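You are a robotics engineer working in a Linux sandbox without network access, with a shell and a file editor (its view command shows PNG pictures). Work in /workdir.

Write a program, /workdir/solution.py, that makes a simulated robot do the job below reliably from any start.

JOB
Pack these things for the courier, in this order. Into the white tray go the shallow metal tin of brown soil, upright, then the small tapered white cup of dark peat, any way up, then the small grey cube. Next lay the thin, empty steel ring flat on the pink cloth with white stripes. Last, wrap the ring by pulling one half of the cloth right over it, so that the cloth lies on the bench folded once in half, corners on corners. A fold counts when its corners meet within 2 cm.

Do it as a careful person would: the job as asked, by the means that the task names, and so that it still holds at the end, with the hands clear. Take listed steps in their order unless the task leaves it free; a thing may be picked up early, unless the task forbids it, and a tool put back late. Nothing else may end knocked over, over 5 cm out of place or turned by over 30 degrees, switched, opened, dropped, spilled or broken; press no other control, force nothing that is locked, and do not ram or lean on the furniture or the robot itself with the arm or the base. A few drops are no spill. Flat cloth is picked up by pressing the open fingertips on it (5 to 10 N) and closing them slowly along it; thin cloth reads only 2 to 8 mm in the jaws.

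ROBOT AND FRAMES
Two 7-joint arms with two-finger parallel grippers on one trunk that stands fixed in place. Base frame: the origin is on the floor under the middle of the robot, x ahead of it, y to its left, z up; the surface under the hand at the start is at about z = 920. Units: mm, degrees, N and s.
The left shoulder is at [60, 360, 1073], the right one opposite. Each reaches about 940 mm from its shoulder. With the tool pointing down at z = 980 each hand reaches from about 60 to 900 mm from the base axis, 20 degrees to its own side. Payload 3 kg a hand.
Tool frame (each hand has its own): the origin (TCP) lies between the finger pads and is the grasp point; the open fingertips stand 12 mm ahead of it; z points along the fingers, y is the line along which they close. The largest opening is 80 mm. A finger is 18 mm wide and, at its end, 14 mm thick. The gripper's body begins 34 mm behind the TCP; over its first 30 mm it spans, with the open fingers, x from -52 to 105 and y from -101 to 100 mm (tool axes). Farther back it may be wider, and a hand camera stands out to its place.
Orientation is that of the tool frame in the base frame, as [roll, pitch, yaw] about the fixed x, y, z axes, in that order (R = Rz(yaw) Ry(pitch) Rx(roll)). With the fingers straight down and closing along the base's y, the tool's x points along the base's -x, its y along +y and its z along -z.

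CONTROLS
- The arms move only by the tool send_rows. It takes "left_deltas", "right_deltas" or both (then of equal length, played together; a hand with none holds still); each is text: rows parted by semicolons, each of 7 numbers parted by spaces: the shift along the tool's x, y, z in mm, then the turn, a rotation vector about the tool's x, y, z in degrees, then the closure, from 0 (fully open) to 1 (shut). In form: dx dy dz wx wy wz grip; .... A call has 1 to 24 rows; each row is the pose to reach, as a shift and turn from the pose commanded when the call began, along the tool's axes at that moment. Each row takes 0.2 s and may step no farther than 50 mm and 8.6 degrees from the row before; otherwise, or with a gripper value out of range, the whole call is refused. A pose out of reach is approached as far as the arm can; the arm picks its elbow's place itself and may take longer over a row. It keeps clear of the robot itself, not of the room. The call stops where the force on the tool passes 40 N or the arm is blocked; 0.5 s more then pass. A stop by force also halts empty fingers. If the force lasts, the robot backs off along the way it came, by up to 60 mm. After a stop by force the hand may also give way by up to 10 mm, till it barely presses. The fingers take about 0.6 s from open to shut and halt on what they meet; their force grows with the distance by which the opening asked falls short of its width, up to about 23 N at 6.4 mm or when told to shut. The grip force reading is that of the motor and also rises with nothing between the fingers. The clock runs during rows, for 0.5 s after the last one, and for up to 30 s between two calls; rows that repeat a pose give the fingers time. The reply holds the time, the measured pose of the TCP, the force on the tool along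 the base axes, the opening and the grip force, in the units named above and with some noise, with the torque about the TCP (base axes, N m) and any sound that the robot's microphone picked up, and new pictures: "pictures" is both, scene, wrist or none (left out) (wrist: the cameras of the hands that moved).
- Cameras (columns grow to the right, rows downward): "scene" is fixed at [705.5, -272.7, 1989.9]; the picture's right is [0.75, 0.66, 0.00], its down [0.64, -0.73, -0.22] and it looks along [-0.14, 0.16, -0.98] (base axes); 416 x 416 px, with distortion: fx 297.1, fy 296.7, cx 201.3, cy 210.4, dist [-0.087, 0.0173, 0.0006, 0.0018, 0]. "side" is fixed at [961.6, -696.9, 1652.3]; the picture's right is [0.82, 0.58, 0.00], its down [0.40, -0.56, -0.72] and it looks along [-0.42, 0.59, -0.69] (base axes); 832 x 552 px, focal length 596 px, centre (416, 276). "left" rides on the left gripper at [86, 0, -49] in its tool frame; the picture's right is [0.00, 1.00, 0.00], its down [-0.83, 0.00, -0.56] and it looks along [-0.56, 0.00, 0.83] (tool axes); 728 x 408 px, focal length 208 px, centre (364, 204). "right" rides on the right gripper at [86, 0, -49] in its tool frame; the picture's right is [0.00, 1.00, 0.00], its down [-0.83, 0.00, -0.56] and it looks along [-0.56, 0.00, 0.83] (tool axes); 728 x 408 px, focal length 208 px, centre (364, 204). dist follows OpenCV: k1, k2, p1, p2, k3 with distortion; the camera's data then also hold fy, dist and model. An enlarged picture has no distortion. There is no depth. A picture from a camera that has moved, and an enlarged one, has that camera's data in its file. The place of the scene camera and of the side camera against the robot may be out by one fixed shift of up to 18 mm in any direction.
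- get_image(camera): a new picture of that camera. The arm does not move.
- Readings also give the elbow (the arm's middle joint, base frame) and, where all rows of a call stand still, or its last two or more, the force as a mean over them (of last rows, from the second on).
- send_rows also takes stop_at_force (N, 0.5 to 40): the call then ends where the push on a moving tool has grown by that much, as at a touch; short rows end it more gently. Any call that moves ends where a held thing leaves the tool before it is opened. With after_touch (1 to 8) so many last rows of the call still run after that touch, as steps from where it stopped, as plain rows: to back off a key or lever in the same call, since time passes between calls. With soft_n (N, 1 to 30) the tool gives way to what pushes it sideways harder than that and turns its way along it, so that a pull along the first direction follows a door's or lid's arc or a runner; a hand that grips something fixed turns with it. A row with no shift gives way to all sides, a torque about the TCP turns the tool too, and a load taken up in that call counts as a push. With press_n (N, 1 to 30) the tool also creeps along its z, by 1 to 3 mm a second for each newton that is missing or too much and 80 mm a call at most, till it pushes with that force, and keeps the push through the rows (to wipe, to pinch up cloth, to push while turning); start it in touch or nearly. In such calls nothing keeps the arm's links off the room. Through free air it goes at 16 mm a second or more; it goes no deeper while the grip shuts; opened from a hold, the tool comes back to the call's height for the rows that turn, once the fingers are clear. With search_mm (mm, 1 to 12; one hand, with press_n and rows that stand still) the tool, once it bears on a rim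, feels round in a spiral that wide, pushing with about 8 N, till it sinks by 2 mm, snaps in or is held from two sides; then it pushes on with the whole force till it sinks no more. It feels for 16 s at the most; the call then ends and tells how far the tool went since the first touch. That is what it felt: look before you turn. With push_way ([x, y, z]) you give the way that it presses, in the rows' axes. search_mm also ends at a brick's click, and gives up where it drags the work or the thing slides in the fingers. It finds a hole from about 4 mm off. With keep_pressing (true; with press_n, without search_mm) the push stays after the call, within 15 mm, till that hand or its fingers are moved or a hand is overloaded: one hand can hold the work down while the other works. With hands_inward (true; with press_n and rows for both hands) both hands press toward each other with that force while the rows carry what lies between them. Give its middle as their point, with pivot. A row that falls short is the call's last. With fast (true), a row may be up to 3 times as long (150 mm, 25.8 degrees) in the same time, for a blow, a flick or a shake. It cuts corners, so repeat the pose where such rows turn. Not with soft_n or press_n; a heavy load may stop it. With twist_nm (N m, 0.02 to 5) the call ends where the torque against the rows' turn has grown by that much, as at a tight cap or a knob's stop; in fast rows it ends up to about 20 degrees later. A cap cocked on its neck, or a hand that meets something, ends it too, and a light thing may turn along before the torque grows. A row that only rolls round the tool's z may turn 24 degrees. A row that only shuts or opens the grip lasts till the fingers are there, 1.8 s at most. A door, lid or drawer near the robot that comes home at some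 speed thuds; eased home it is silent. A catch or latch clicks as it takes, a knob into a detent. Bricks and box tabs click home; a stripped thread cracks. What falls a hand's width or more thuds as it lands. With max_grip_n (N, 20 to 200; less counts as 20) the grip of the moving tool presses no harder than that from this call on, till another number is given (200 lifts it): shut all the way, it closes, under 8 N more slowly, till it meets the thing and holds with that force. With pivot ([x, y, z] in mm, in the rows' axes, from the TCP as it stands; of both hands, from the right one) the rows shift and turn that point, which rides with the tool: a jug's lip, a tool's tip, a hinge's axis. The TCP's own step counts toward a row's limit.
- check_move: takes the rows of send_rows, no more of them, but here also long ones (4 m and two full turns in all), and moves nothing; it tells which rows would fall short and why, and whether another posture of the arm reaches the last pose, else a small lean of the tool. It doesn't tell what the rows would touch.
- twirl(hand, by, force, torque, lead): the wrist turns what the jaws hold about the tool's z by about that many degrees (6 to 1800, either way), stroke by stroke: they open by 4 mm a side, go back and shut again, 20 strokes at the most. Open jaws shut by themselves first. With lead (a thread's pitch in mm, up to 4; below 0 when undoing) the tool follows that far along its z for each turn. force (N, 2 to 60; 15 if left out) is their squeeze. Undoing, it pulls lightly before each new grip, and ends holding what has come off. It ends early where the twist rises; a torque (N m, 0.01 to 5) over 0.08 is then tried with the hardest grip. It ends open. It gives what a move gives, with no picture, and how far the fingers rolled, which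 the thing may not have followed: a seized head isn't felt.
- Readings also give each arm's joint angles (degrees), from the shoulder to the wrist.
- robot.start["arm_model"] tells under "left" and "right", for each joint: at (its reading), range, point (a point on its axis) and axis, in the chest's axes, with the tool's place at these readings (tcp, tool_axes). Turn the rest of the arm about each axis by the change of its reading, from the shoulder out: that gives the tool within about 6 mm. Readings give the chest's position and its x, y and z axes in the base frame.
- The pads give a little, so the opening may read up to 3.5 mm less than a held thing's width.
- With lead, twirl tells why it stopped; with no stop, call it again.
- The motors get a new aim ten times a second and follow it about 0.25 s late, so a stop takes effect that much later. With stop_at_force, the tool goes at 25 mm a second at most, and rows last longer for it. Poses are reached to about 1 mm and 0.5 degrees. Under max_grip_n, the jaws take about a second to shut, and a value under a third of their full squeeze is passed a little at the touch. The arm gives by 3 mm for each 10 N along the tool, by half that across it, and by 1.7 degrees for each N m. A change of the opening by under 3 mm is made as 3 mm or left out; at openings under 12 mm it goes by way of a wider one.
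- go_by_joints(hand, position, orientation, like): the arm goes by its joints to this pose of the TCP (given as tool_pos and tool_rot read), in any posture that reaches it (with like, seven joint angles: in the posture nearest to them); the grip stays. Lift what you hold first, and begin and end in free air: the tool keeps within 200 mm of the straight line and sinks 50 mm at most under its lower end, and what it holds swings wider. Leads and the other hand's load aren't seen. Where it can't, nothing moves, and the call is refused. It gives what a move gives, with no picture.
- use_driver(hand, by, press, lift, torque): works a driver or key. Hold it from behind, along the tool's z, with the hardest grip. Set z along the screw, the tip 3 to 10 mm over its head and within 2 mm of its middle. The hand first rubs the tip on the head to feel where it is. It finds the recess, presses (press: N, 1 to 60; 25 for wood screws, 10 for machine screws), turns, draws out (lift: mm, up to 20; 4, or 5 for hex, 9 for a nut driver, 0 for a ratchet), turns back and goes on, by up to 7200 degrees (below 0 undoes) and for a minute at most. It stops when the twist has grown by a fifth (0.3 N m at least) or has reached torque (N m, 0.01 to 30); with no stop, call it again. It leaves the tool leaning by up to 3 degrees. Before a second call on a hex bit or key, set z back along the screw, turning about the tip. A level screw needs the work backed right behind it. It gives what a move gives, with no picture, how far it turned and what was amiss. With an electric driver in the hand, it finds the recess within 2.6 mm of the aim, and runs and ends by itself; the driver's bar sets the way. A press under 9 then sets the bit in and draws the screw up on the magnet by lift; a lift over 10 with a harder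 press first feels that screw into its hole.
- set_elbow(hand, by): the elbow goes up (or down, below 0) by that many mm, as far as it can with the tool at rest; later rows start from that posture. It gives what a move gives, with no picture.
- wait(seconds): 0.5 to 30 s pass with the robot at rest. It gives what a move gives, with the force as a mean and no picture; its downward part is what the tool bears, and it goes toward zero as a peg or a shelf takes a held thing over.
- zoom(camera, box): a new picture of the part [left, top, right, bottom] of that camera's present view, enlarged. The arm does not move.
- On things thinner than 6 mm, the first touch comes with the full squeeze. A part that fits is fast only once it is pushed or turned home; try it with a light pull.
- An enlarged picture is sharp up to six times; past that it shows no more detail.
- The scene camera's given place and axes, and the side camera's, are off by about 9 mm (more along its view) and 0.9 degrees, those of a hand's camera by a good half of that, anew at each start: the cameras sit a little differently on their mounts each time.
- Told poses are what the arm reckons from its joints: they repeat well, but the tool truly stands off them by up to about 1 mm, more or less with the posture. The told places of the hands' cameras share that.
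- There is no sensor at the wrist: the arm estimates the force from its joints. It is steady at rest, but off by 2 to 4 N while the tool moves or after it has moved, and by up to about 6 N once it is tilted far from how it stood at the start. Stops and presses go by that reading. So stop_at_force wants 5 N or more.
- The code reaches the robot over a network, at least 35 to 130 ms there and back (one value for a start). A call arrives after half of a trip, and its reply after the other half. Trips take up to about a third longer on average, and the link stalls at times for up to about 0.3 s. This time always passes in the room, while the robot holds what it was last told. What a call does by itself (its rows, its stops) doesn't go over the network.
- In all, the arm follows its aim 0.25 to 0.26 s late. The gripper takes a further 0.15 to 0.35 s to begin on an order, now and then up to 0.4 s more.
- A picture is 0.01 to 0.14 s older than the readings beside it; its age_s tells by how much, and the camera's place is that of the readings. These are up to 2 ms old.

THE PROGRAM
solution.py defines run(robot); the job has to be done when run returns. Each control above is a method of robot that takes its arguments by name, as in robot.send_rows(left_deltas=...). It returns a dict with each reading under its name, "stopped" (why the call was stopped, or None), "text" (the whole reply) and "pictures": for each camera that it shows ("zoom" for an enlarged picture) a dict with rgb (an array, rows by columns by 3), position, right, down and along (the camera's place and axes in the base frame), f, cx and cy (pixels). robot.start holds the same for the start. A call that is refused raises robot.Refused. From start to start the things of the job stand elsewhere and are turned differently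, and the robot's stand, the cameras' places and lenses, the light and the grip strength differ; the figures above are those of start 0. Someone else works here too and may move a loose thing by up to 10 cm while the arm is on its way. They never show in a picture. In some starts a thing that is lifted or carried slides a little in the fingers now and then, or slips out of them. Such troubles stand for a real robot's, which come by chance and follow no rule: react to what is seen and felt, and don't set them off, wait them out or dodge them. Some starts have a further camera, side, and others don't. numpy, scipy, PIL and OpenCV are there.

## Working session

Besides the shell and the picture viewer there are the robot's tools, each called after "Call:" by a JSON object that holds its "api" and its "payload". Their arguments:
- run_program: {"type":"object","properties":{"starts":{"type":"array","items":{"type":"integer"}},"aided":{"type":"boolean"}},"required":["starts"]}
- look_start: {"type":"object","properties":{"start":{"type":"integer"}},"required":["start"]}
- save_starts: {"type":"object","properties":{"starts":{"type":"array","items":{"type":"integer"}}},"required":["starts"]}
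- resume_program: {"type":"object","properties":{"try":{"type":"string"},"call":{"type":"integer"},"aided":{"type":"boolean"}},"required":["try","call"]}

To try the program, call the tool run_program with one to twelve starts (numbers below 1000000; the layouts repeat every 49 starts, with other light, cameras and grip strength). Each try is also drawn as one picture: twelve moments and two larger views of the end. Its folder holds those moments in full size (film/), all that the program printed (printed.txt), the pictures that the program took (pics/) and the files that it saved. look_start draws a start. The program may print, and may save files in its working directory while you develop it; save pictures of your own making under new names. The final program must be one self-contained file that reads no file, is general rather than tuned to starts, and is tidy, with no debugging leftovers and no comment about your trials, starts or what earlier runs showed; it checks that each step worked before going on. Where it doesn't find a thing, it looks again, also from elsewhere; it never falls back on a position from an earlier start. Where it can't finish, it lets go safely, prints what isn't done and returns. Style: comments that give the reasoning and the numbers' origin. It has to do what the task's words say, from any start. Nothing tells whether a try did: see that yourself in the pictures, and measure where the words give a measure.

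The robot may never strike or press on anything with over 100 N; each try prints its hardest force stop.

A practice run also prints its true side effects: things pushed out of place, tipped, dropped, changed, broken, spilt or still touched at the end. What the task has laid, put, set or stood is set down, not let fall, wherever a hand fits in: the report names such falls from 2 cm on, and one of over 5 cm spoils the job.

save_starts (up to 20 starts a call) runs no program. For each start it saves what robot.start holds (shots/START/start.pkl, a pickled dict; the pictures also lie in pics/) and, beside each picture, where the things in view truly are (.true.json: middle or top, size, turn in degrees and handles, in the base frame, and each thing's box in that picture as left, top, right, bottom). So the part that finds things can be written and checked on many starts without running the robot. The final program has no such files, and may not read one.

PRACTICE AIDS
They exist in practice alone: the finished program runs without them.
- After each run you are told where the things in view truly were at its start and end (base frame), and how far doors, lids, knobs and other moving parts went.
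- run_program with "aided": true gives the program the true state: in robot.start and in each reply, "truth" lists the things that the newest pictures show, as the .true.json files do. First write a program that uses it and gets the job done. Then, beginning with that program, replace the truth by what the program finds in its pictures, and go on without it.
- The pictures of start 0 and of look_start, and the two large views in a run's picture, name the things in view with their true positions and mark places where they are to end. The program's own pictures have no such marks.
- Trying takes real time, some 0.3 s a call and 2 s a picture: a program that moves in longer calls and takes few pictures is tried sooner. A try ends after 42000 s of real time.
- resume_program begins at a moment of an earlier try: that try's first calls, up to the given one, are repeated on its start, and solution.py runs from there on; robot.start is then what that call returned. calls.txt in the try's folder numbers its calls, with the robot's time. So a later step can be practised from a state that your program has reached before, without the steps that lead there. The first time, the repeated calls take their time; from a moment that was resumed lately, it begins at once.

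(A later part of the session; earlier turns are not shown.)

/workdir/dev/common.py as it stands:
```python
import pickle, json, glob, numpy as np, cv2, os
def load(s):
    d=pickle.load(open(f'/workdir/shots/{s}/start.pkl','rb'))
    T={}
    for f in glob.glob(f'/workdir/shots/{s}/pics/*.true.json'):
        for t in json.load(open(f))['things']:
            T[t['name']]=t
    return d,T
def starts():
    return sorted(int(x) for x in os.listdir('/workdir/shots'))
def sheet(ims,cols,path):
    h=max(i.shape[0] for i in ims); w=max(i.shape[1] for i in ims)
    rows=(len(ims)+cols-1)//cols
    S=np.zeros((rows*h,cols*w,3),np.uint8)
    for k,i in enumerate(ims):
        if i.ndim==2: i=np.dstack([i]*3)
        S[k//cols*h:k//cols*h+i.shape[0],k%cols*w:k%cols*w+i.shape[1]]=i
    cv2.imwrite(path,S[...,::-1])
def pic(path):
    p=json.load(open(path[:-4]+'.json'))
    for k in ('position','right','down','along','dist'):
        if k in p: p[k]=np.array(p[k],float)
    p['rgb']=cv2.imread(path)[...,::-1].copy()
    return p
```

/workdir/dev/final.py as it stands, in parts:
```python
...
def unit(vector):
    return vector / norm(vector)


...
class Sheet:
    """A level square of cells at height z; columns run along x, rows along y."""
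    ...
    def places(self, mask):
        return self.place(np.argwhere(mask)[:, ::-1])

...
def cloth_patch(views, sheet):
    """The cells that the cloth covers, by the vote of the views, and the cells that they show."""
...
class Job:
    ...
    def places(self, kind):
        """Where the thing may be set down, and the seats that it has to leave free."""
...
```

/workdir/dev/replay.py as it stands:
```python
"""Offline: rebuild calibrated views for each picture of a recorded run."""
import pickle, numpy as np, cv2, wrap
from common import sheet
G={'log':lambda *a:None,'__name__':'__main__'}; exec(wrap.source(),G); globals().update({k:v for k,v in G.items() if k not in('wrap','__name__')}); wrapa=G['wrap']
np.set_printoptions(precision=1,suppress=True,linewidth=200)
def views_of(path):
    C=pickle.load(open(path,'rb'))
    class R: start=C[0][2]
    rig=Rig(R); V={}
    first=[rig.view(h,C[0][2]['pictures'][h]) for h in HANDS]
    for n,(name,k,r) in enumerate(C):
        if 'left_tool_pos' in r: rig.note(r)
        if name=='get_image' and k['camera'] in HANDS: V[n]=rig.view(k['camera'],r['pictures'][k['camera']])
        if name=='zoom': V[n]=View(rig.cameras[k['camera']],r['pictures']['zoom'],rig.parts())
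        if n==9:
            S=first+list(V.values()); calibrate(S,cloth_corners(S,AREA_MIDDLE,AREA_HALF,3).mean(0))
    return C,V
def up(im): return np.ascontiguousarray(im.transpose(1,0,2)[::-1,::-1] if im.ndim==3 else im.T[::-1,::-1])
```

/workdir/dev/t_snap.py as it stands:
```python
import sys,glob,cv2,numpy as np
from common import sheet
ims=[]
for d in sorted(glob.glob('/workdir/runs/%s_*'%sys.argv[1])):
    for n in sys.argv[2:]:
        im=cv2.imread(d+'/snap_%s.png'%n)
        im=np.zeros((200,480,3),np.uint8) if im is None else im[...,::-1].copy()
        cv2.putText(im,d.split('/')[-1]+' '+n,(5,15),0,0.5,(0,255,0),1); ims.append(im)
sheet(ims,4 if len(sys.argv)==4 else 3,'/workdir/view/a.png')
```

Call:
{"api": "run_program", "payload": {"starts": [1,50,99,148,197,246], "aided": true}}

```text
start 1: the program ran to its end; ended at 31 s after 16 calls; force stops 0; side effects: none; picture: runs/016_start1/film.png
truly, at the start (base frame, mm): wet soil tin middle [386.0, 203.0, 934.0], turned 9.0 degrees; sample tray middle [569.0, 159.0, 935.0], turned 4.0 degrees; peat crucible middle [416.0, 130.0, 940.0], turned 168.0 degrees; test mortar cube middle [422.0, 290.0, 945.0], turned -90.0 degrees; specimen ring middle [817.0, 20.0, 930.0], turned -51.0 degrees; dish cloth middle [511.0, -121.0, 921.0], its own corners [[355.0, 37.0, 921.0], [353.0, -265.0, 921.0], [657.0, -274.0, 921.0], [659.0, 29.0, 921.0]], 100% lying open; island right side top [600.0, -50.0, 920.0], turned -90.0 degrees; rubber stamp middle [930.0, -120.0, 959.0], turned 0.0 degrees; rubber bung middle [725.0, 240.0, 934.0], turned -90.0 degrees
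truly, at the end (base frame, mm): wet soil tin middle [386.0, 203.0, 934.0], turned 9.0 degrees; sample tray middle [569.0, 159.0, 935.0], turned 4.0 degrees; peat crucible middle [416.0, 130.0, 940.0], turned 168.0 degrees; test mortar cube middle [422.0, 290.0, 945.0], turned -90.0 degrees; specimen ring middle [817.0, 20.0, 930.0], turned -51.0 degrees; dish cloth middle [446.0, -119.0, 922.0], its own corners [[374.0, 38.0, 921.0], [370.0, -265.0, 921.0], [382.0, -263.0, 930.0], [378.0, 35.0, 925.0]], 53% lying open; island right side top [600.0, -50.0, 920.0], turned -90.0 degrees; rubber bung middle [725.0, 240.0, 934.0], turned -90.0 degrees; core cabinet left drawer middle [532.0, -130.0, 613.0], slid to 0.0 (shut 0.0, open 360.0)
truly, parts that move: core cabinet left drawer slides from 0 (shut) to 360 (open) mm: 0 at the start, 0 to 0 on the way, 0 at the end
ok

start 50: the program ran to its end; ended at 27 s after 16 calls; force stops 0; side effects: none; picture: runs/016_start50/film.png
truly, at the start (base frame, mm): wet soil tin middle [386.0, 203.0, 934.0], turned 9.0 degrees; sample tray middle [569.0, 159.0, 935.0], turned 4.0 degrees; peat crucible middle [416.0, 130.0, 940.0], turned 168.0 degrees; test mortar cube middle [422.0, 290.0, 945.0], turned -90.0 degrees; specimen ring middle [817.0, 20.0, 930.0], turned -51.0 degrees; dish cloth middle [511.0, -121.0, 921.0], its own corners [[355.0, 37.0, 921.0], [353.0, -265.0, 921.0], [657.0, -274.0, 921.0], [659.0, 29.0, 921.0]], 100% lying open; island right side top [600.0, -50.0, 920.0], turned -90.0 degrees; rubber bung middle [725.0, 240.0, 934.0], turned -90.0 degrees; rubber stamp middle [930.0, -120.0, 959.0], turned 0.0 degrees; red clay sample bag middle [870.0, 180.0, 929.0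]
truly, at the end (base frame, mm): wet soil tin middle [386.0, 203.0, 934.0], turned 9.0 degrees; sample tray middle [569.0, 159.0, 935.0], turned 4.0 degrees; peat crucible middle [416.0, 130.0, 940.0], turned 168.0 degrees; test mortar cube middle [422.0, 290.0, 945.0], turned -90.0 degrees; specimen ring middle [817.0, 20.0, 930.0], turned -51.0 degrees; dish cloth middle [453.0, -121.0, 922.0], its own corners [[377.0, 36.0, 921.0], [376.0, -266.0, 921.0], [426.0, -269.0, 928.0], [431.0, 30.0, 928.0]], 49% lying open; island right side top [600.0, -50.0, 920.0], turned -90.0 degrees; rubber bung middle [725.0, 240.0, 934.0], turned -90.0 degrees; core cabinet left drawer middle [532.0, -130.0, 613.0], slid to 0.0 (shut 0.0, open 360.0)
truly, parts that move: core cabinet left drawer slides from 0 (shut) to 360 (open) mm: 0 at the start, 0 to 0 on the way, 0 at the end
ok

start 99: the program ran to its end; ended at 32 s after 16 calls; force stops 0; side effects: none; picture: runs/016_start99/film.png
truly, at the start (base frame, mm): wet soil tin middle [386.0, 203.0, 934.0], turned 9.0 degrees; sample tray middle [569.0, 159.0, 935.0], turned 4.0 degrees; peat crucible middle [416.0, 130.0, 940.0], turned 168.0 degrees; test mortar cube middle [422.0, 290.0, 945.0], turned -90.0 degrees; specimen ring middle [817.0, 20.0, 930.0], turned -51.0 degrees; dish cloth middle [511.0, -121.0, 921.0], its own corners [[355.0, 37.0, 921.0], [353.0, -265.0, 921.0], [657.0, -274.0, 921.0], [659.0, 29.0, 921.0]], 100% lying open; island right side top [600.0, -50.0, 920.0], turned -90.0 degrees; rubber bung middle [725.0, 240.0, 934.0], turned -90.0 degrees
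truly, at the end (base frame, mm): wet soil tin middle [386.0, 203.0, 934.0], turned 9.0 degrees; sample tray middle [569.0, 159.0, 935.0], turned 4.0 degrees; peat crucible middle [416.0, 130.0, 940.0], turned 168.0 degrees; test mortar cube middle [422.0, 290.0, 945.0], turned -90.0 degrees; specimen ring middle [817.0, 20.0, 930.0], turned -51.0 degrees; dish cloth middle [440.0, -122.0, 922.0], its own corners [[367.0, 35.0, 921.0], [367.0, -268.0, 921.0], [363.0, -270.0, 926.0], [367.0, 30.0, 924.0]], 53% lying open; island right side top [600.0, -50.0, 920.0], turned -90.0 degrees; core cabinet left drawer middle [532.0, -130.0, 613.0], slid to 0.0 (shut 0.0, open 360.0); rubber bung middle [725.0, 240.0, 934.0], turned -90.0 degrees
truly, parts that move: core cabinet left drawer slides from 0 (shut) to 360 (open) mm: 0 at the start, 0 to 0 on the way, 0 at the end
ok

start 148: the program ran to its end; ended at 27 s after 16 calls; force stops 0; side effects: none; picture: runs/016_start148/film.png
truly, at the start (base frame, mm): wet soil tin middle [386.0, 203.0, 934.0], turned 9.0 degrees; sample tray middle [569.0, 159.0, 935.0], turned 4.0 degrees; peat crucible middle [416.0, 130.0, 940.0], turned 168.0 degrees; test mortar cube middle [422.0, 290.0, 945.0], turned -90.0 degrees; specimen ring middle [817.0, 20.0, 930.0], turned -51.0 degrees; dish cloth middle [511.0, -121.0, 921.0], its own corners [[355.0, 37.0, 921.0], [353.0, -265.0, 921.0], [657.0, -274.0, 921.0], [659.0, 29.0, 921.0]], 100% lying open; island right side top [600.0, -50.0, 920.0], turned -90.0 degrees; rubber bung middle [725.0, 240.0, 934.0], turned -90.0 degrees; red clay sample bag middle [870.0, 180.0, 929.0]
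truly, at the end (base frame, mm): wet soil tin middle [386.0, 203.0, 934.0], turned 9.0 degrees; sample tray middle [569.0, 159.0, 935.0], turned 4.0 degrees; peat crucible middle [416.0, 130.0, 940.0], turned 168.0 degrees; test mortar cube middle [422.0, 290.0, 945.0], turned -90.0 degrees; specimen ring middle [817.0, 20.0, 930.0], turned -51.0 degrees; dish cloth middle [441.0, -121.0, 922.0], its own corners [[368.0, 37.0, 921.0], [366.0, -266.0, 921.0], [363.0, -268.0, 926.0], [369.0, 32.0, 924.0]], 53% lying open; island right side top [600.0, -50.0, 920.0], turned -90.0 degrees; rubber bung middle [725.0, 240.0, 934.0], turned -90.0 degrees; core cabinet left drawer middle [532.0, -130.0, 613.0], slid to 0.0 (shut 0.0, open 360.0)
truly, parts that move: core cabinet left drawer slides from 0 (shut) to 360 (open) mm: 0 at the start, 0 to 0 on the way, 0 at the end; core cabinet right drawer slides from 0 (shut) to 360 (open) mm: 0 at the start, 0 to 0 on the way, 0 at the end
ok

start 197: the program ran to its end; ended at 39 s after 16 calls; force stops 0; side effects: none; picture: runs/016_start197/film.png
truly, at the start (base frame, mm): wet soil tin middle [386.0, 203.0, 934.0], turned 9.0 degrees; sample tray middle [569.0, 159.0, 935.0], turned 4.0 degrees; peat crucible middle [416.0, 130.0, 940.0], turned 168.0 degrees; test mortar cube middle [422.0, 290.0, 945.0], turned -90.0 degrees; specimen ring middle [817.0, 20.0, 930.0], turned -51.0 degrees; dish cloth middle [511.0, -121.0, 921.0], its own corners [[355.0, 37.0, 921.0], [353.0, -265.0, 921.0], [657.0, -274.0, 921.0], [659.0, 29.0, 921.0]], 100% lying open; island right side top [600.0, -50.0, 920.0], turned -90.0 degrees; rubber bung middle [725.0, 240.0, 934.0], turned -90.0 degrees
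truly, at the end (base frame, mm): wet soil tin middle [386.0, 203.0, 934.0], turned 9.0 degrees; sample tray middle [569.0, 159.0, 935.0], turned 4.0 degrees; peat crucible middle [416.0, 130.0, 940.0], turned 168.0 degrees; test mortar cube middle [422.0, 290.0, 945.0], turned -90.0 degrees; specimen ring middle [817.0, 20.0, 930.0], turned -51.0 degrees; dish cloth middle [444.0, -121.0, 922.0], its own corners [[370.0, 36.0, 921.0], [367.0, -266.0, 921.0], [414.0, -270.0, 924.0], [423.0, 27.0, 926.0]], 49% lying open; island right side top [600.0, -50.0, 920.0], turned -90.0 degrees; rubber bung middle [725.0, 240.0, 934.0], turned -90.0 degrees; core cabinet left drawer middle [532.0, -130.0, 613.0], slid to 0.0 (shut 0.0, open 360.0)
truly, parts that move: core cabinet left drawer slides from 0 (shut) to 360 (open) mm: 0 at the start, 0 to 0 on the way, 0 at the end; core cabinet right drawer slides from 0 (shut) to 360 (open) mm: 0 at the start, 0 to 0 on the way, 0 at the end
ok

start 246: the program ran to its end; ended at 27 s after 16 calls; force stops 0; side effects: none; picture: runs/016_start246/film.png
truly, at the start (base frame, mm): wet soil tin middle [386.0, 203.0, 934.0], turned 10.0 degrees; sample tray middle [569.0, 159.0, 935.0], turned 4.0 degrees; peat crucible middle [416.0, 130.0, 940.0], turned 168.0 degrees; test mortar cube middle [422.0, 290.0, 945.0], turned -90.0 degrees; specimen ring middle [817.0, 20.0, 930.0], turned -51.0 degrees; dish cloth middle [511.0, -121.0, 921.0], its own corners [[355.0, 38.0, 921.0], [353.0, -265.0, 921.0], [657.0, -273.0, 921.0], [659.0, 29.0, 921.0]], 100% lying open; island right side top [600.0, -50.0, 920.0], turned -90.0 degrees; rubber bung middle [725.0, 240.0, 934.0], turned -90.0 degrees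; rubber stamp middle [930.0, -120.0, 959.0], turned 0.0 degrees
truly, at the end (base frame, mm): wet soil tin middle [386.0, 203.0, 934.0], turned 10.0 degrees; sample tray middle [611.0, 188.0, 935.0], turned 4.0 degrees; peat crucible middle [416.0, 130.0, 940.0], turned 168.0 degrees; test mortar cube middle [422.0, 290.0, 945.0], turned -90.0 degrees; specimen ring middle [817.0, 20.0, 930.0], turned -51.0 degrees; dish cloth middle [441.0, -120.0, 922.0], its own corners [[368.0, 37.0, 921.0], [367.0, -266.0, 921.0], [364.0, -267.0, 923.0], [370.0, 33.0, 923.0]], 53% lying open; island right side top [600.0, -50.0, 920.0], turned -90.0 degrees; rubber bung middle [725.0, 240.0, 934.0], turned -90.0 degrees; core cabinet left drawer middle [532.0, -130.0, 613.0], slid to 0.0 (shut 0.0, open 360.0)
truly, parts that move: core cabinet left drawer slides from 0 (shut) to 360 (open) mm: 0 at the start, 0 to 0 on the way, 0 at the end
ok
```

```bash
cd /workdir/dev; grep -v "^top\|^pinch" fold_results.txt; python t_snap.py 016 open end
```

```text
== 016_start148 way [-1.  0.] grip [0, 1] {'inset': 18, 'side': 35, 'over': 54, 'press': 38}
land    |   -5   34   4 w 2.2 |  -15   25  10 w 2.2
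open    |   -8   33   3 w40.1 |  -13   30   3 w40.1
sweep   |   56   34   5 w40.1 |   55   32   7 w40.1
press   |   56   32   9 w 0.0 |   54   33   6 w 0.0
end     |   57   34   3 w 0.0 |   55   34   5 w 0.0
MISS    |   -1   -5   3 w 0.0 |    3    2   5 w 0.0
== 016_start246 way [-1.  0.] grip [24, 31] {'inset': 18, 'over': 54, 'press': 38}
land    |   -6   19   6 w 2.2 |   -6   20   5 w 1.9
open    |   -9   18   3 w40.2 |   -6   20   3 w40.0
sweep   |   54   21   7 w40.2 |   51   20  12 w40.0
press   |   54   20   3 w 0.0 |   54   20   2 w 0.0
end     |   55   21   2 w 0.0 |   54   20   2 w 0.0
MISS    |   -2   -4   2 w 0.0 |    3    1   2 w 0.0
== 016_start1 way [-1.  0.] grip [8, 7] {'inset': 18, 'opening': 36, 'over': 54, 'press': 38}
land    |   -5   17   6 w 2.6 |   -0   14  19 w 2.8
open    |   -8   18   3 w39.6 |   -3   15  11 w39.7
sweep   |   47   19  15 w39.6 |   39   15  12 w39.7
press   |   52   19   2 w 0.0 |   36   11   1 w 0.0
end     |   52   20   4 w 0.0 |   39   14   9 w 0.0
MISS    |   -4   -3   4 w 0.0 |  -12   -2   9 w 0.0
== 016_start50 way [-1.  0.] grip [31, 30] {'inset': 28, 'opening': 46, 'wide': 50, 'over': 70, 'sweep': [58, 941], 'press': 52}
land    |   -7   20   6 w 2.4 |   -7   18   6 w 2.2
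open    |    2   15   3 w50.4 |    7   18   6 w50.2
sweep   |   18   17   7 w50.4 |   16   19   7 w50.2
press   |   21   17  10 w 0.0 |   17   19   8 w 0.0
end     |   19   17   7 w 0.0 |   16   19   7 w 0.0
MISS    |  -54   -5   7 w 0.0 |  -50    2   7 w 0.0
== 016_start99 way [-1.  0.] grip [41, 18] {'inset': 18, 'side': 55, 'over': 54, 'press': 38}
land    |  -14   52   8 w 1.9 |  -19   50  12 w 2.1
open    |  -16   50   3 w39.8 |  -17   50   3 w40.2
sweep   |   57   53   2 w39.8 |   54   54   5 w40.2
press   |   57   53   3 w 0.0 |   54   53   6 w 0.0
end     |   57   53   3 w 0.0 |   54   54   5 w 0.0
MISS    |   -0   -5   3 w 0.0 |    4    2   5 w 0.0
== 016_start197 way [-1.  0.] grip [40, 20] {'inset': 24, 'wide': 50, 'over': 62, 'sweep': [50, 941], 'press': 44}
land    |   -8   16   2 w 1.8 |   -9   20  13 w 2.4
open    |   -8   16   3 w49.8 |  -16   16   5 w50.4
sweep   |   10   15   5 w49.8 |   17   18   9 w50.4
press   |   12   14   9 w 0.0 |   14   18   3 w 0.0
end     |   11   15   5 w 0.0 |   14   19   3 w 0.0
MISS    |  -53   -8   5 w 0.0 |  -47    3   3 w 0.0
```

View /workdir/view/a.png

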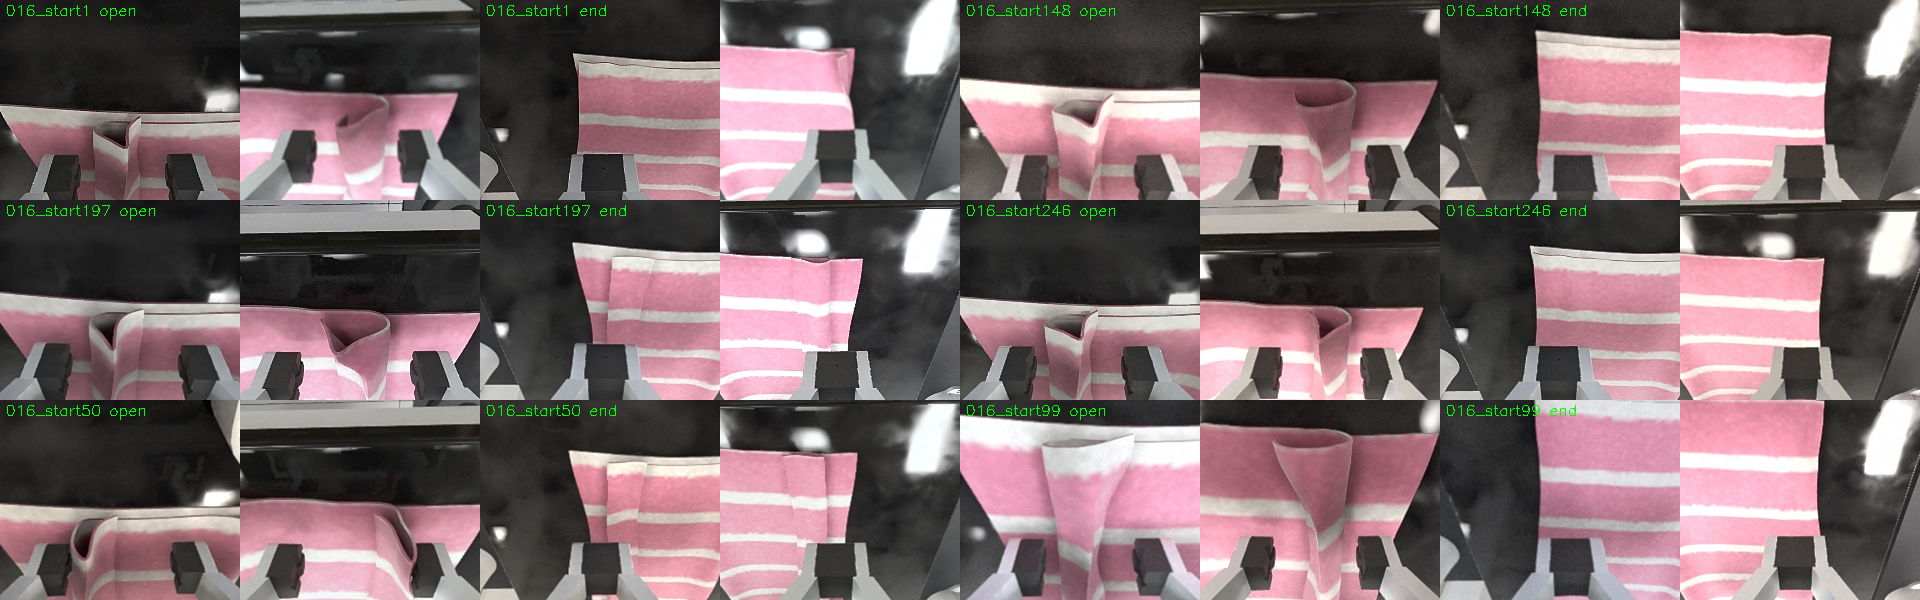

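```bash
cd /workdir/dev; mv fold_results.txt fold_results_016.txt
cat > t_edge.py <<'E'
from replay import *
C,V=views_of('/workdir/data/runs/012_23.pkl')
S=[V[n] for n in V if n<=9]+[V[n] for n in (67,68,69)]
K=np.array([t['own_corners'] for t in C[0][2]['truth'] if 'own_corners' in t][0])[:,:2]
sh=Sheet(K.mean(0),200,CLOTH_TOP,0.5); P=sh.places(cloth_patch(S,sh)[0])
for i in range(4):
    for j in ((i+1)%4,(i-1)%4):
        a=unit(K[j]-K[i]); o=np.array([a[1],-a[0]]); o*=np.sign((K[i]-K.mean(0))@o)
        q=(P-K[i])@np.c_[a,o]
        print(i,j,np.array([np.median([q[abs(q[:,0]-s-d)<0.6,1].max() for d in range(-6,7,2)]) for s in (10,20,35,45,55,75,150)]))
E
python t_edge.py
```

```text
0 1 [-0.6 -1.1 -3.2 -5.3 -7.9 -8.5 -7.5]
0 3 [ 1.1  0.2 -1.3 -2.6 -3.3 -4.2 -3.4]
1 2 [ 1.5  0.7  0.3  0.4  0.   0.2 20.9]
1 0 [ 1.1  0.1 -0.8 -3.7 -4.6 -6.5 -7.5]
2 3 [ 3.9  4.3  4.3 -0.3 -0.4  0.5  9. ]
2 1 [ 5.5  0.4  0.4  0.6  0.9  2.5 20.9]
3 0 [-1.  -2.3 -4.2 -5.4 -6.7 -7.7 -3.8]
3 2 [2.1 2.6 3.2 3.3 2.9 4.  9. ]
```

```bash
cd /workdir/dev
cat > variants.json <<'E'
[{"inset":23,"side":30,"over":60,"sweep":[50,938],"press":44},{"inset":18,"side":30,"over":54,"sweep":[42,938],"press":38},{"inset":12,"side":45,"over":48,"sweep":[42,938],"press":32},
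{"inset":12,"side":45,"over":48,"press":32},{"inset":23,"side":45,"over":60,"sweep":[50,941],"press":44},{"inset":23,"side":30,"over":60,"sweep":[56,936.5],"press":44}]
E
```

```text
(no output)
```

Call:
{"api": "run_program", "payload": {"starts": [1,50,99,148,197,295], "aided": true}}

```text
start 1: the program ran to its end; ended at 31 s after 16 calls; force stops 0; side effects: none; picture: runs/017_start1/film.png
truly, at the start (base frame, mm): wet soil tin middle [386.0, 203.0, 934.0], turned 9.0 degrees; sample tray middle [569.0, 159.0, 935.0], turned 4.0 degrees; peat crucible middle [416.0, 130.0, 940.0], turned 168.0 degrees; test mortar cube middle [422.0, 290.0, 945.0], turned -90.0 degrees; specimen ring middle [817.0, 20.0, 930.0], turned -51.0 degrees; dish cloth middle [511.0, -121.0, 921.0], its own corners [[355.0, 37.0, 921.0], [353.0, -265.0, 921.0], [657.0, -274.0, 921.0], [659.0, 29.0, 921.0]], 100% lying open; island right side top [600.0, -50.0, 920.0], turned -90.0 degrees; rubber stamp middle [930.0, -120.0, 959.0], turned 0.0 degrees; rubber bung middle [725.0, 240.0, 934.0], turned -90.0 degrees
truly, at the end (base frame, mm): wet soil tin middle [386.0, 203.0, 934.0], turned 9.0 degrees; sample tray middle [569.0, 159.0, 935.0], turned 4.0 degrees; peat crucible middle [416.0, 130.0, 940.0], turned 168.0 degrees; test mortar cube middle [422.0, 290.0, 945.0], turned -90.0 degrees; specimen ring middle [817.0, 20.0, 930.0], turned -51.0 degrees; dish cloth middle [443.0, -120.0, 922.0], its own corners [[368.0, 37.0, 921.0], [369.0, -266.0, 921.0], [369.0, -268.0, 929.0], [370.0, 31.0, 924.0]], 53% lying open; island right side top [600.0, -50.0, 920.0], turned -90.0 degrees; core cabinet left drawer middle [532.0, -130.0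, 613.0], slid to 0.0 (shut 0.0, open 360.0); rubber bung middle [725.0, 240.0, 934.0], turned -90.0 degrees
truly, parts that move: core cabinet left drawer slides from 0 (shut) to 360 (open) mm: 0 at the start, 0 to 0 on the way, 0 at the end
ok

start 50: the program ran to its end; ended at 27 s after 16 calls; force stops 0; side effects: none; picture: runs/017_start50/film.png
truly, at the start (base frame, mm): wet soil tin middle [386.0, 203.0, 934.0], turned 9.0 degrees; sample tray middle [569.0, 159.0, 935.0], turned 4.0 degrees; peat crucible middle [416.0, 130.0, 940.0], turned 168.0 degrees; test mortar cube middle [422.0, 290.0, 945.0], turned -90.0 degrees; specimen ring middle [817.0, 20.0, 930.0], turned -51.0 degrees; dish cloth middle [511.0, -121.0, 921.0], its own corners [[355.0, 37.0, 921.0], [353.0, -265.0, 921.0], [657.0, -274.0, 921.0], [659.0, 29.0, 921.0]], 100% lying open; island right side top [600.0, -50.0, 920.0], turned -90.0 degrees; rubber bung middle [725.0, 240.0, 934.0], turned -90.0 degrees; rubber stamp middle [930.0, -120.0, 959.0], turned 0.0 degrees; red clay sample bag middle [870.0, 180.0, 929.0]
truly, at the end (base frame, mm): wet soil tin middle [386.0, 203.0, 934.0], turned 9.0 degrees; sample tray middle [569.0, 159.0, 935.0], turned 4.0 degrees; peat crucible middle [416.0, 130.0, 940.0], turned 168.0 degrees; test mortar cube middle [422.0, 290.0, 945.0], turned -90.0 degrees; specimen ring middle [817.0, 20.0, 930.0], turned -51.0 degrees; dish cloth middle [441.0, -119.0, 922.0], its own corners [[368.0, 39.0, 921.0], [361.0, -263.0, 921.0], [388.0, -267.0, 933.0], [425.0, 29.0, 928.0]], 50% lying open; island right side top [600.0, -50.0, 920.0], turned -90.0 degrees; rubber bung middle [725.0, 240.0, 934.0],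 turned -90.0 degrees; core cabinet left drawer middle [532.0, -130.0, 613.0], slid to 0.0 (shut 0.0, open 360.0)
truly, parts that move: core cabinet left drawer slides from 0 (shut) to 360 (open) mm: 0 at the start, 0 to 0 on the way, 0 at the end
ok

start 99: the program ran to its end; ended at 26 s after 16 calls; force stops 0; side effects: none; picture: runs/017_start99/film.png
truly, at the start (base frame, mm): wet soil tin middle [386.0, 203.0, 934.0], turned 9.0 degrees; sample tray middle [569.0, 159.0, 935.0], turned 4.0 degrees; peat crucible middle [416.0, 130.0, 940.0], turned 168.0 degrees; test mortar cube middle [422.0, 290.0, 945.0], turned -90.0 degrees; specimen ring middle [817.0, 20.0, 930.0], turned -51.0 degrees; dish cloth middle [511.0, -121.0, 921.0], its own corners [[355.0, 37.0, 921.0], [353.0, -265.0, 921.0], [657.0, -274.0, 921.0], [659.0, 29.0, 921.0]], 100% lying open; island right side top [600.0, -50.0, 920.0], turned -90.0 degrees; rubber bung middle [725.0, 240.0, 934.0], turned -90.0 degrees
truly, at the end (base frame, mm): wet soil tin middle [386.0, 203.0, 934.0], turned 9.0 degrees; sample tray middle [569.0, 159.0, 935.0], turned 4.0 degrees; peat crucible middle [416.0, 130.0, 940.0], turned 168.0 degrees; test mortar cube middle [422.0, 290.0, 945.0], turned -90.0 degrees; specimen ring middle [817.0, 20.0, 930.0], turned -51.0 degrees; dish cloth middle [443.0, -118.0, 922.0], its own corners [[365.0, 37.0, 921.0], [369.0, -265.0, 921.0], [397.0, -268.0, 932.0], [421.0, 30.0, 926.0]], 50% lying open; island right side top [600.0, -50.0, 920.0], turned -90.0 degrees; rubber bung middle [725.0, 240.0, 934.0], turned -90.0 degrees; core cabinet left drawer middle [532.0, -130.0, 613.0], slid to 0.0 (shut 0.0, open 360.0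)
truly, parts that move: core cabinet left drawer slides from 0 (shut) to 360 (open) mm: 0 at the start, 0 to 0 on the way, 0 at the end
ok

start 148: the program ran to its end; ended at 30 s after 16 calls; force stops 0; side effects: none; picture: runs/017_start148/film.png
truly, at the start (base frame, mm): wet soil tin middle [386.0, 203.0, 934.0], turned 9.0 degrees; sample tray middle [569.0, 159.0, 935.0], turned 4.0 degrees; peat crucible middle [416.0, 130.0, 940.0], turned 168.0 degrees; test mortar cube middle [422.0, 290.0, 945.0], turned -90.0 degrees; specimen ring middle [817.0, 20.0, 930.0], turned -51.0 degrees; dish cloth middle [511.0, -121.0, 921.0], its own corners [[355.0, 37.0, 921.0], [353.0, -265.0, 921.0], [657.0, -274.0, 921.0], [659.0, 29.0, 921.0]], 100% lying open; island right side top [600.0, -50.0, 920.0], turned -90.0 degrees; rubber bung middle [725.0, 240.0, 934.0], turned -90.0 degrees; red clay sample bag middle [870.0, 180.0, 929.0]
truly, at the end (base frame, mm): wet soil tin middle [386.0, 203.0, 934.0], turned 9.0 degrees; sample tray middle [569.0, 159.0, 935.0], turned 4.0 degrees; peat crucible middle [416.0, 130.0, 940.0], turned 168.0 degrees; test mortar cube middle [422.0, 290.0, 945.0], turned -90.0 degrees; specimen ring middle [817.0, 20.0, 930.0], turned -51.0 degrees; dish cloth middle [444.0, -121.0, 922.0], its own corners [[366.0, 36.0, 921.0], [368.0, -266.0, 921.0], [393.0, -270.0, 940.0], [422.0, 27.0, 926.0]], 50% lying open; island right side top [600.0, -50.0, 920.0], turned -90.0 degrees; core cabinet left drawer middle [532.0, -130.0, 613.0], slid to 0.0 (shut 0.0, open 360.0); rubber bung middle [725.0, 240.0, 934.0], turned -90.0 degrees
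truly, parts that move: core cabinet left drawer slides from 0 (shut) to 360 (open) mm: 0 at the start, 0 to 0 on the way, 0 at the end; core cabinet right drawer slides from 0 (shut) to 360 (open) mm: 0 at the start, 0 to 0 on the way, 0 at the end
ok

start 197: the program ran to its end; ended at 29 s after 16 calls; force stops 0; side effects: none; picture: runs/017_start197/film.png
truly, at the start (base frame, mm): wet soil tin middle [386.0, 203.0, 934.0], turned 9.0 degrees; sample tray middle [569.0, 159.0, 935.0], turned 4.0 degrees; peat crucible middle [416.0, 130.0, 940.0], turned 168.0 degrees; test mortar cube middle [422.0, 290.0, 945.0], turned -90.0 degrees; specimen ring middle [817.0, 20.0, 930.0], turned -51.0 degrees; dish cloth middle [511.0, -121.0, 921.0], its own corners [[355.0, 37.0, 921.0], [353.0, -265.0, 921.0], [657.0, -274.0, 921.0], [659.0, 29.0, 921.0]], 100% lying open; island right side top [600.0, -50.0, 920.0], turned -90.0 degrees; rubber bung middle [725.0, 240.0, 934.0], turned -90.0 degrees
truly, at the end (base frame, mm): wet soil tin middle [386.0, 203.0, 934.0], turned 9.0 degrees; sample tray middle [584.0, 224.0, 935.0], turned 5.0 degrees; peat crucible middle [416.0, 130.0, 940.0], turned 168.0 degrees; test mortar cube middle [422.0, 290.0, 945.0], turned -90.0 degrees; specimen ring middle [817.0, 20.0, 930.0], turned -51.0 degrees; dish cloth middle [440.0, -121.0, 922.0], its own corners [[367.0, 36.0, 921.0], [367.0, -267.0, 921.0], [362.0, -269.0, 927.0], [367.0, 32.0, 923.0]], 53% lying open; island right side top [600.0, -50.0, 920.0], turned -90.0 degrees; rubber bung middle [725.0, 240.0, 934.0], turned -90.0 degrees; core cabinet left drawer middle [532.0, -130.0, 613.0], slid to 0.0 (shut 0.0, open 360.0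)
truly, parts that move: core cabinet left drawer slides from 0 (shut) to 360 (open) mm: 0 at the start, 0 to 0 on the way, 0 at the end; core cabinet right drawer slides from 0 (shut) to 360 (open) mm: 0 at the start, 0 to 0 on the way, 0 at the end
ok

start 295: the program ran to its end; ended at 37 s after 16 calls; force stops 0; side effects: none; picture: runs/017_start295/film.png
truly, at the start (base frame, mm): wet soil tin middle [386.0, 203.0, 934.0], turned 10.0 degrees; sample tray middle [569.0, 159.0, 935.0], turned 4.0 degrees; peat crucible middle [416.0, 130.0, 940.0], turned 168.0 degrees; test mortar cube middle [422.0, 290.0, 945.0], turned -90.0 degrees; specimen ring middle [817.0, 20.0, 930.0], turned -51.0 degrees; dish cloth middle [511.0, -121.0, 921.0], its own corners [[355.0, 38.0, 921.0], [353.0, -265.0, 921.0], [657.0, -273.0, 921.0], [659.0, 29.0, 921.0]], 100% lying open; island right side top [600.0, -50.0, 920.0], turned -90.0 degrees; rubber bung middle [725.0, 240.0, 934.0], turned -90.0 degrees; rubber stamp middle [930.0, -120.0, 959.0], turned 0.0 degrees
truly, at the end (base frame, mm): wet soil tin middle [386.0, 203.0, 934.0], turned 10.0 degrees; sample tray middle [569.0, 159.0, 935.0], turned 4.0 degrees; peat crucible middle [416.0, 130.0, 940.0], turned 168.0 degrees; test mortar cube middle [422.0, 290.0, 945.0], turned -90.0 degrees; specimen ring middle [817.0, 20.0, 930.0], turned -51.0 degrees; dish cloth middle [443.0, -118.0, 922.0], its own corners [[366.0, 37.0, 921.0], [371.0, -265.0, 921.0], [370.0, -267.0, 928.0], [370.0, 33.0, 924.0]], 52% lying open; island right side top [600.0, -50.0, 920.0], turned -90.0 degrees; core cabinet left drawer middle [532.0, -130.0, 613.0], slid to 0.0 (shut 0.0, open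 360.0); rubber bung middle [725.0, 240.0, 934.0], turned -90.0 degrees
truly, parts that move: core cabinet left drawer slides from 0 (shut) to 360 (open) mm: 0 at the start, 0 to 0 on the way, 0 at the end
ok
```

```bash
cd /workdir/dev; grep -v "^top\|^pinch\|^press" fold_results.txt; python t_snap.py 017 open end
```

```text
== 017_start99 way [-1.  0.] grip [34, 35] {'inset': 23, 'side': 30, 'over': 60, 'sweep': [50, 938], 'press': 44}
land    |  -17   27   3 w 1.8 |   -8   29   9 w 1.9
open    |  -17   25   3 w39.8 |  -11   26   3 w40.0
sweep   |    7   27   5 w39.8 |   31   28  15 w40.0
end     |    8   27   5 w 0.0 |   29   28  11 w 0.0
MISS    |  -56   -6   5 w 0.0 |  -28    3  11 w 0.0
== 017_start1 way [-1.  0.] grip [0, 1] {'inset': 12, 'side': 45, 'over': 48, 'sweep': [42, 938], 'press': 32}
land    |  -11   40   4 w 1.9 |  -15   38  10 w 2.1
open    |  -13   41   3 w39.8 |   -7   41  21 w40.1
sweep   |   48   42   5 w39.8 |   43   43  11 w40.1
end     |   49   42   3 w 0.0 |   43   44   8 w 0.0
MISS    |   -2   -6   3 w 0.0 |   -0    2   8 w 0.0
== 017_start148 way [-1.  0.] grip [3, 22] {'inset': 23, 'side': 45, 'over': 60, 'sweep': [50, 941], 'press': 44}
land    |  -13   42   3 w 2.0 |  -14   44   8 w 2.2
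open    |  -12   41   3 w40.0 |  -15   42   4 w40.1
sweep   |    5   40   4 w40.0 |   36   43  21 w40.1
end     |    6   40   5 w 0.0 |   32   44  19 w 0.0
MISS    |  -56   -8   5 w 0.0 |  -25    4  19 w 0.0
== 017_start197 way [-1.  0.] grip [41, 40] {'inset': 18, 'side': 30, 'over': 54, 'sweep': [42, 938], 'press': 38}
land    |   -9   28   8 w 1.8 |  -10   28  13 w 1.8
open    |   -9   27   4 w39.9 |   -9   27   4 w39.9
sweep   |   56   29   6 w39.9 |   54   28  12 w39.9
end     |   56   29   2 w 0.0 |   56   28   6 w 0.0
MISS    |   -0   -4   2 w 0.0 |    5    2   6 w 0.0
== 017_start50 way [-1.  0.] grip [31, 31] {'inset': 23, 'side': 30, 'over': 60, 'sweep': [56, 936.5], 'press': 44}
land    |  -13   28   2 w 1.9 |   -9   29   9 w 1.9
open    |  -12   26   3 w39.9 |  -10   28   3 w40.0
sweep   |    5   25   7 w39.9 |   37   28  15 w40.0
end     |    5   25   7 w 0.0 |   36   29  12 w 0.0
MISS    |  -57   -9   7 w 0.0 |  -27    4  12 w 0.0
== 017_start295 way [-1.  0.] grip [45, 22] {'inset': 12, 'side': 45, 'over': 48, 'press': 32}
land    |  -12   42  10 w 1.8 |  -15   39  11 w 2.3
open    |  -13   43   3 w39.8 |   -3   42  24 w40.3
sweep   |   47   44   3 w39.8 |   44   44  11 w40.3
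end     |   47   44   3 w 0.0 |   45   45   7 w 0.0
MISS    |   -4   -4   3 w 0.0 |    1    2   7 w 0.0
```

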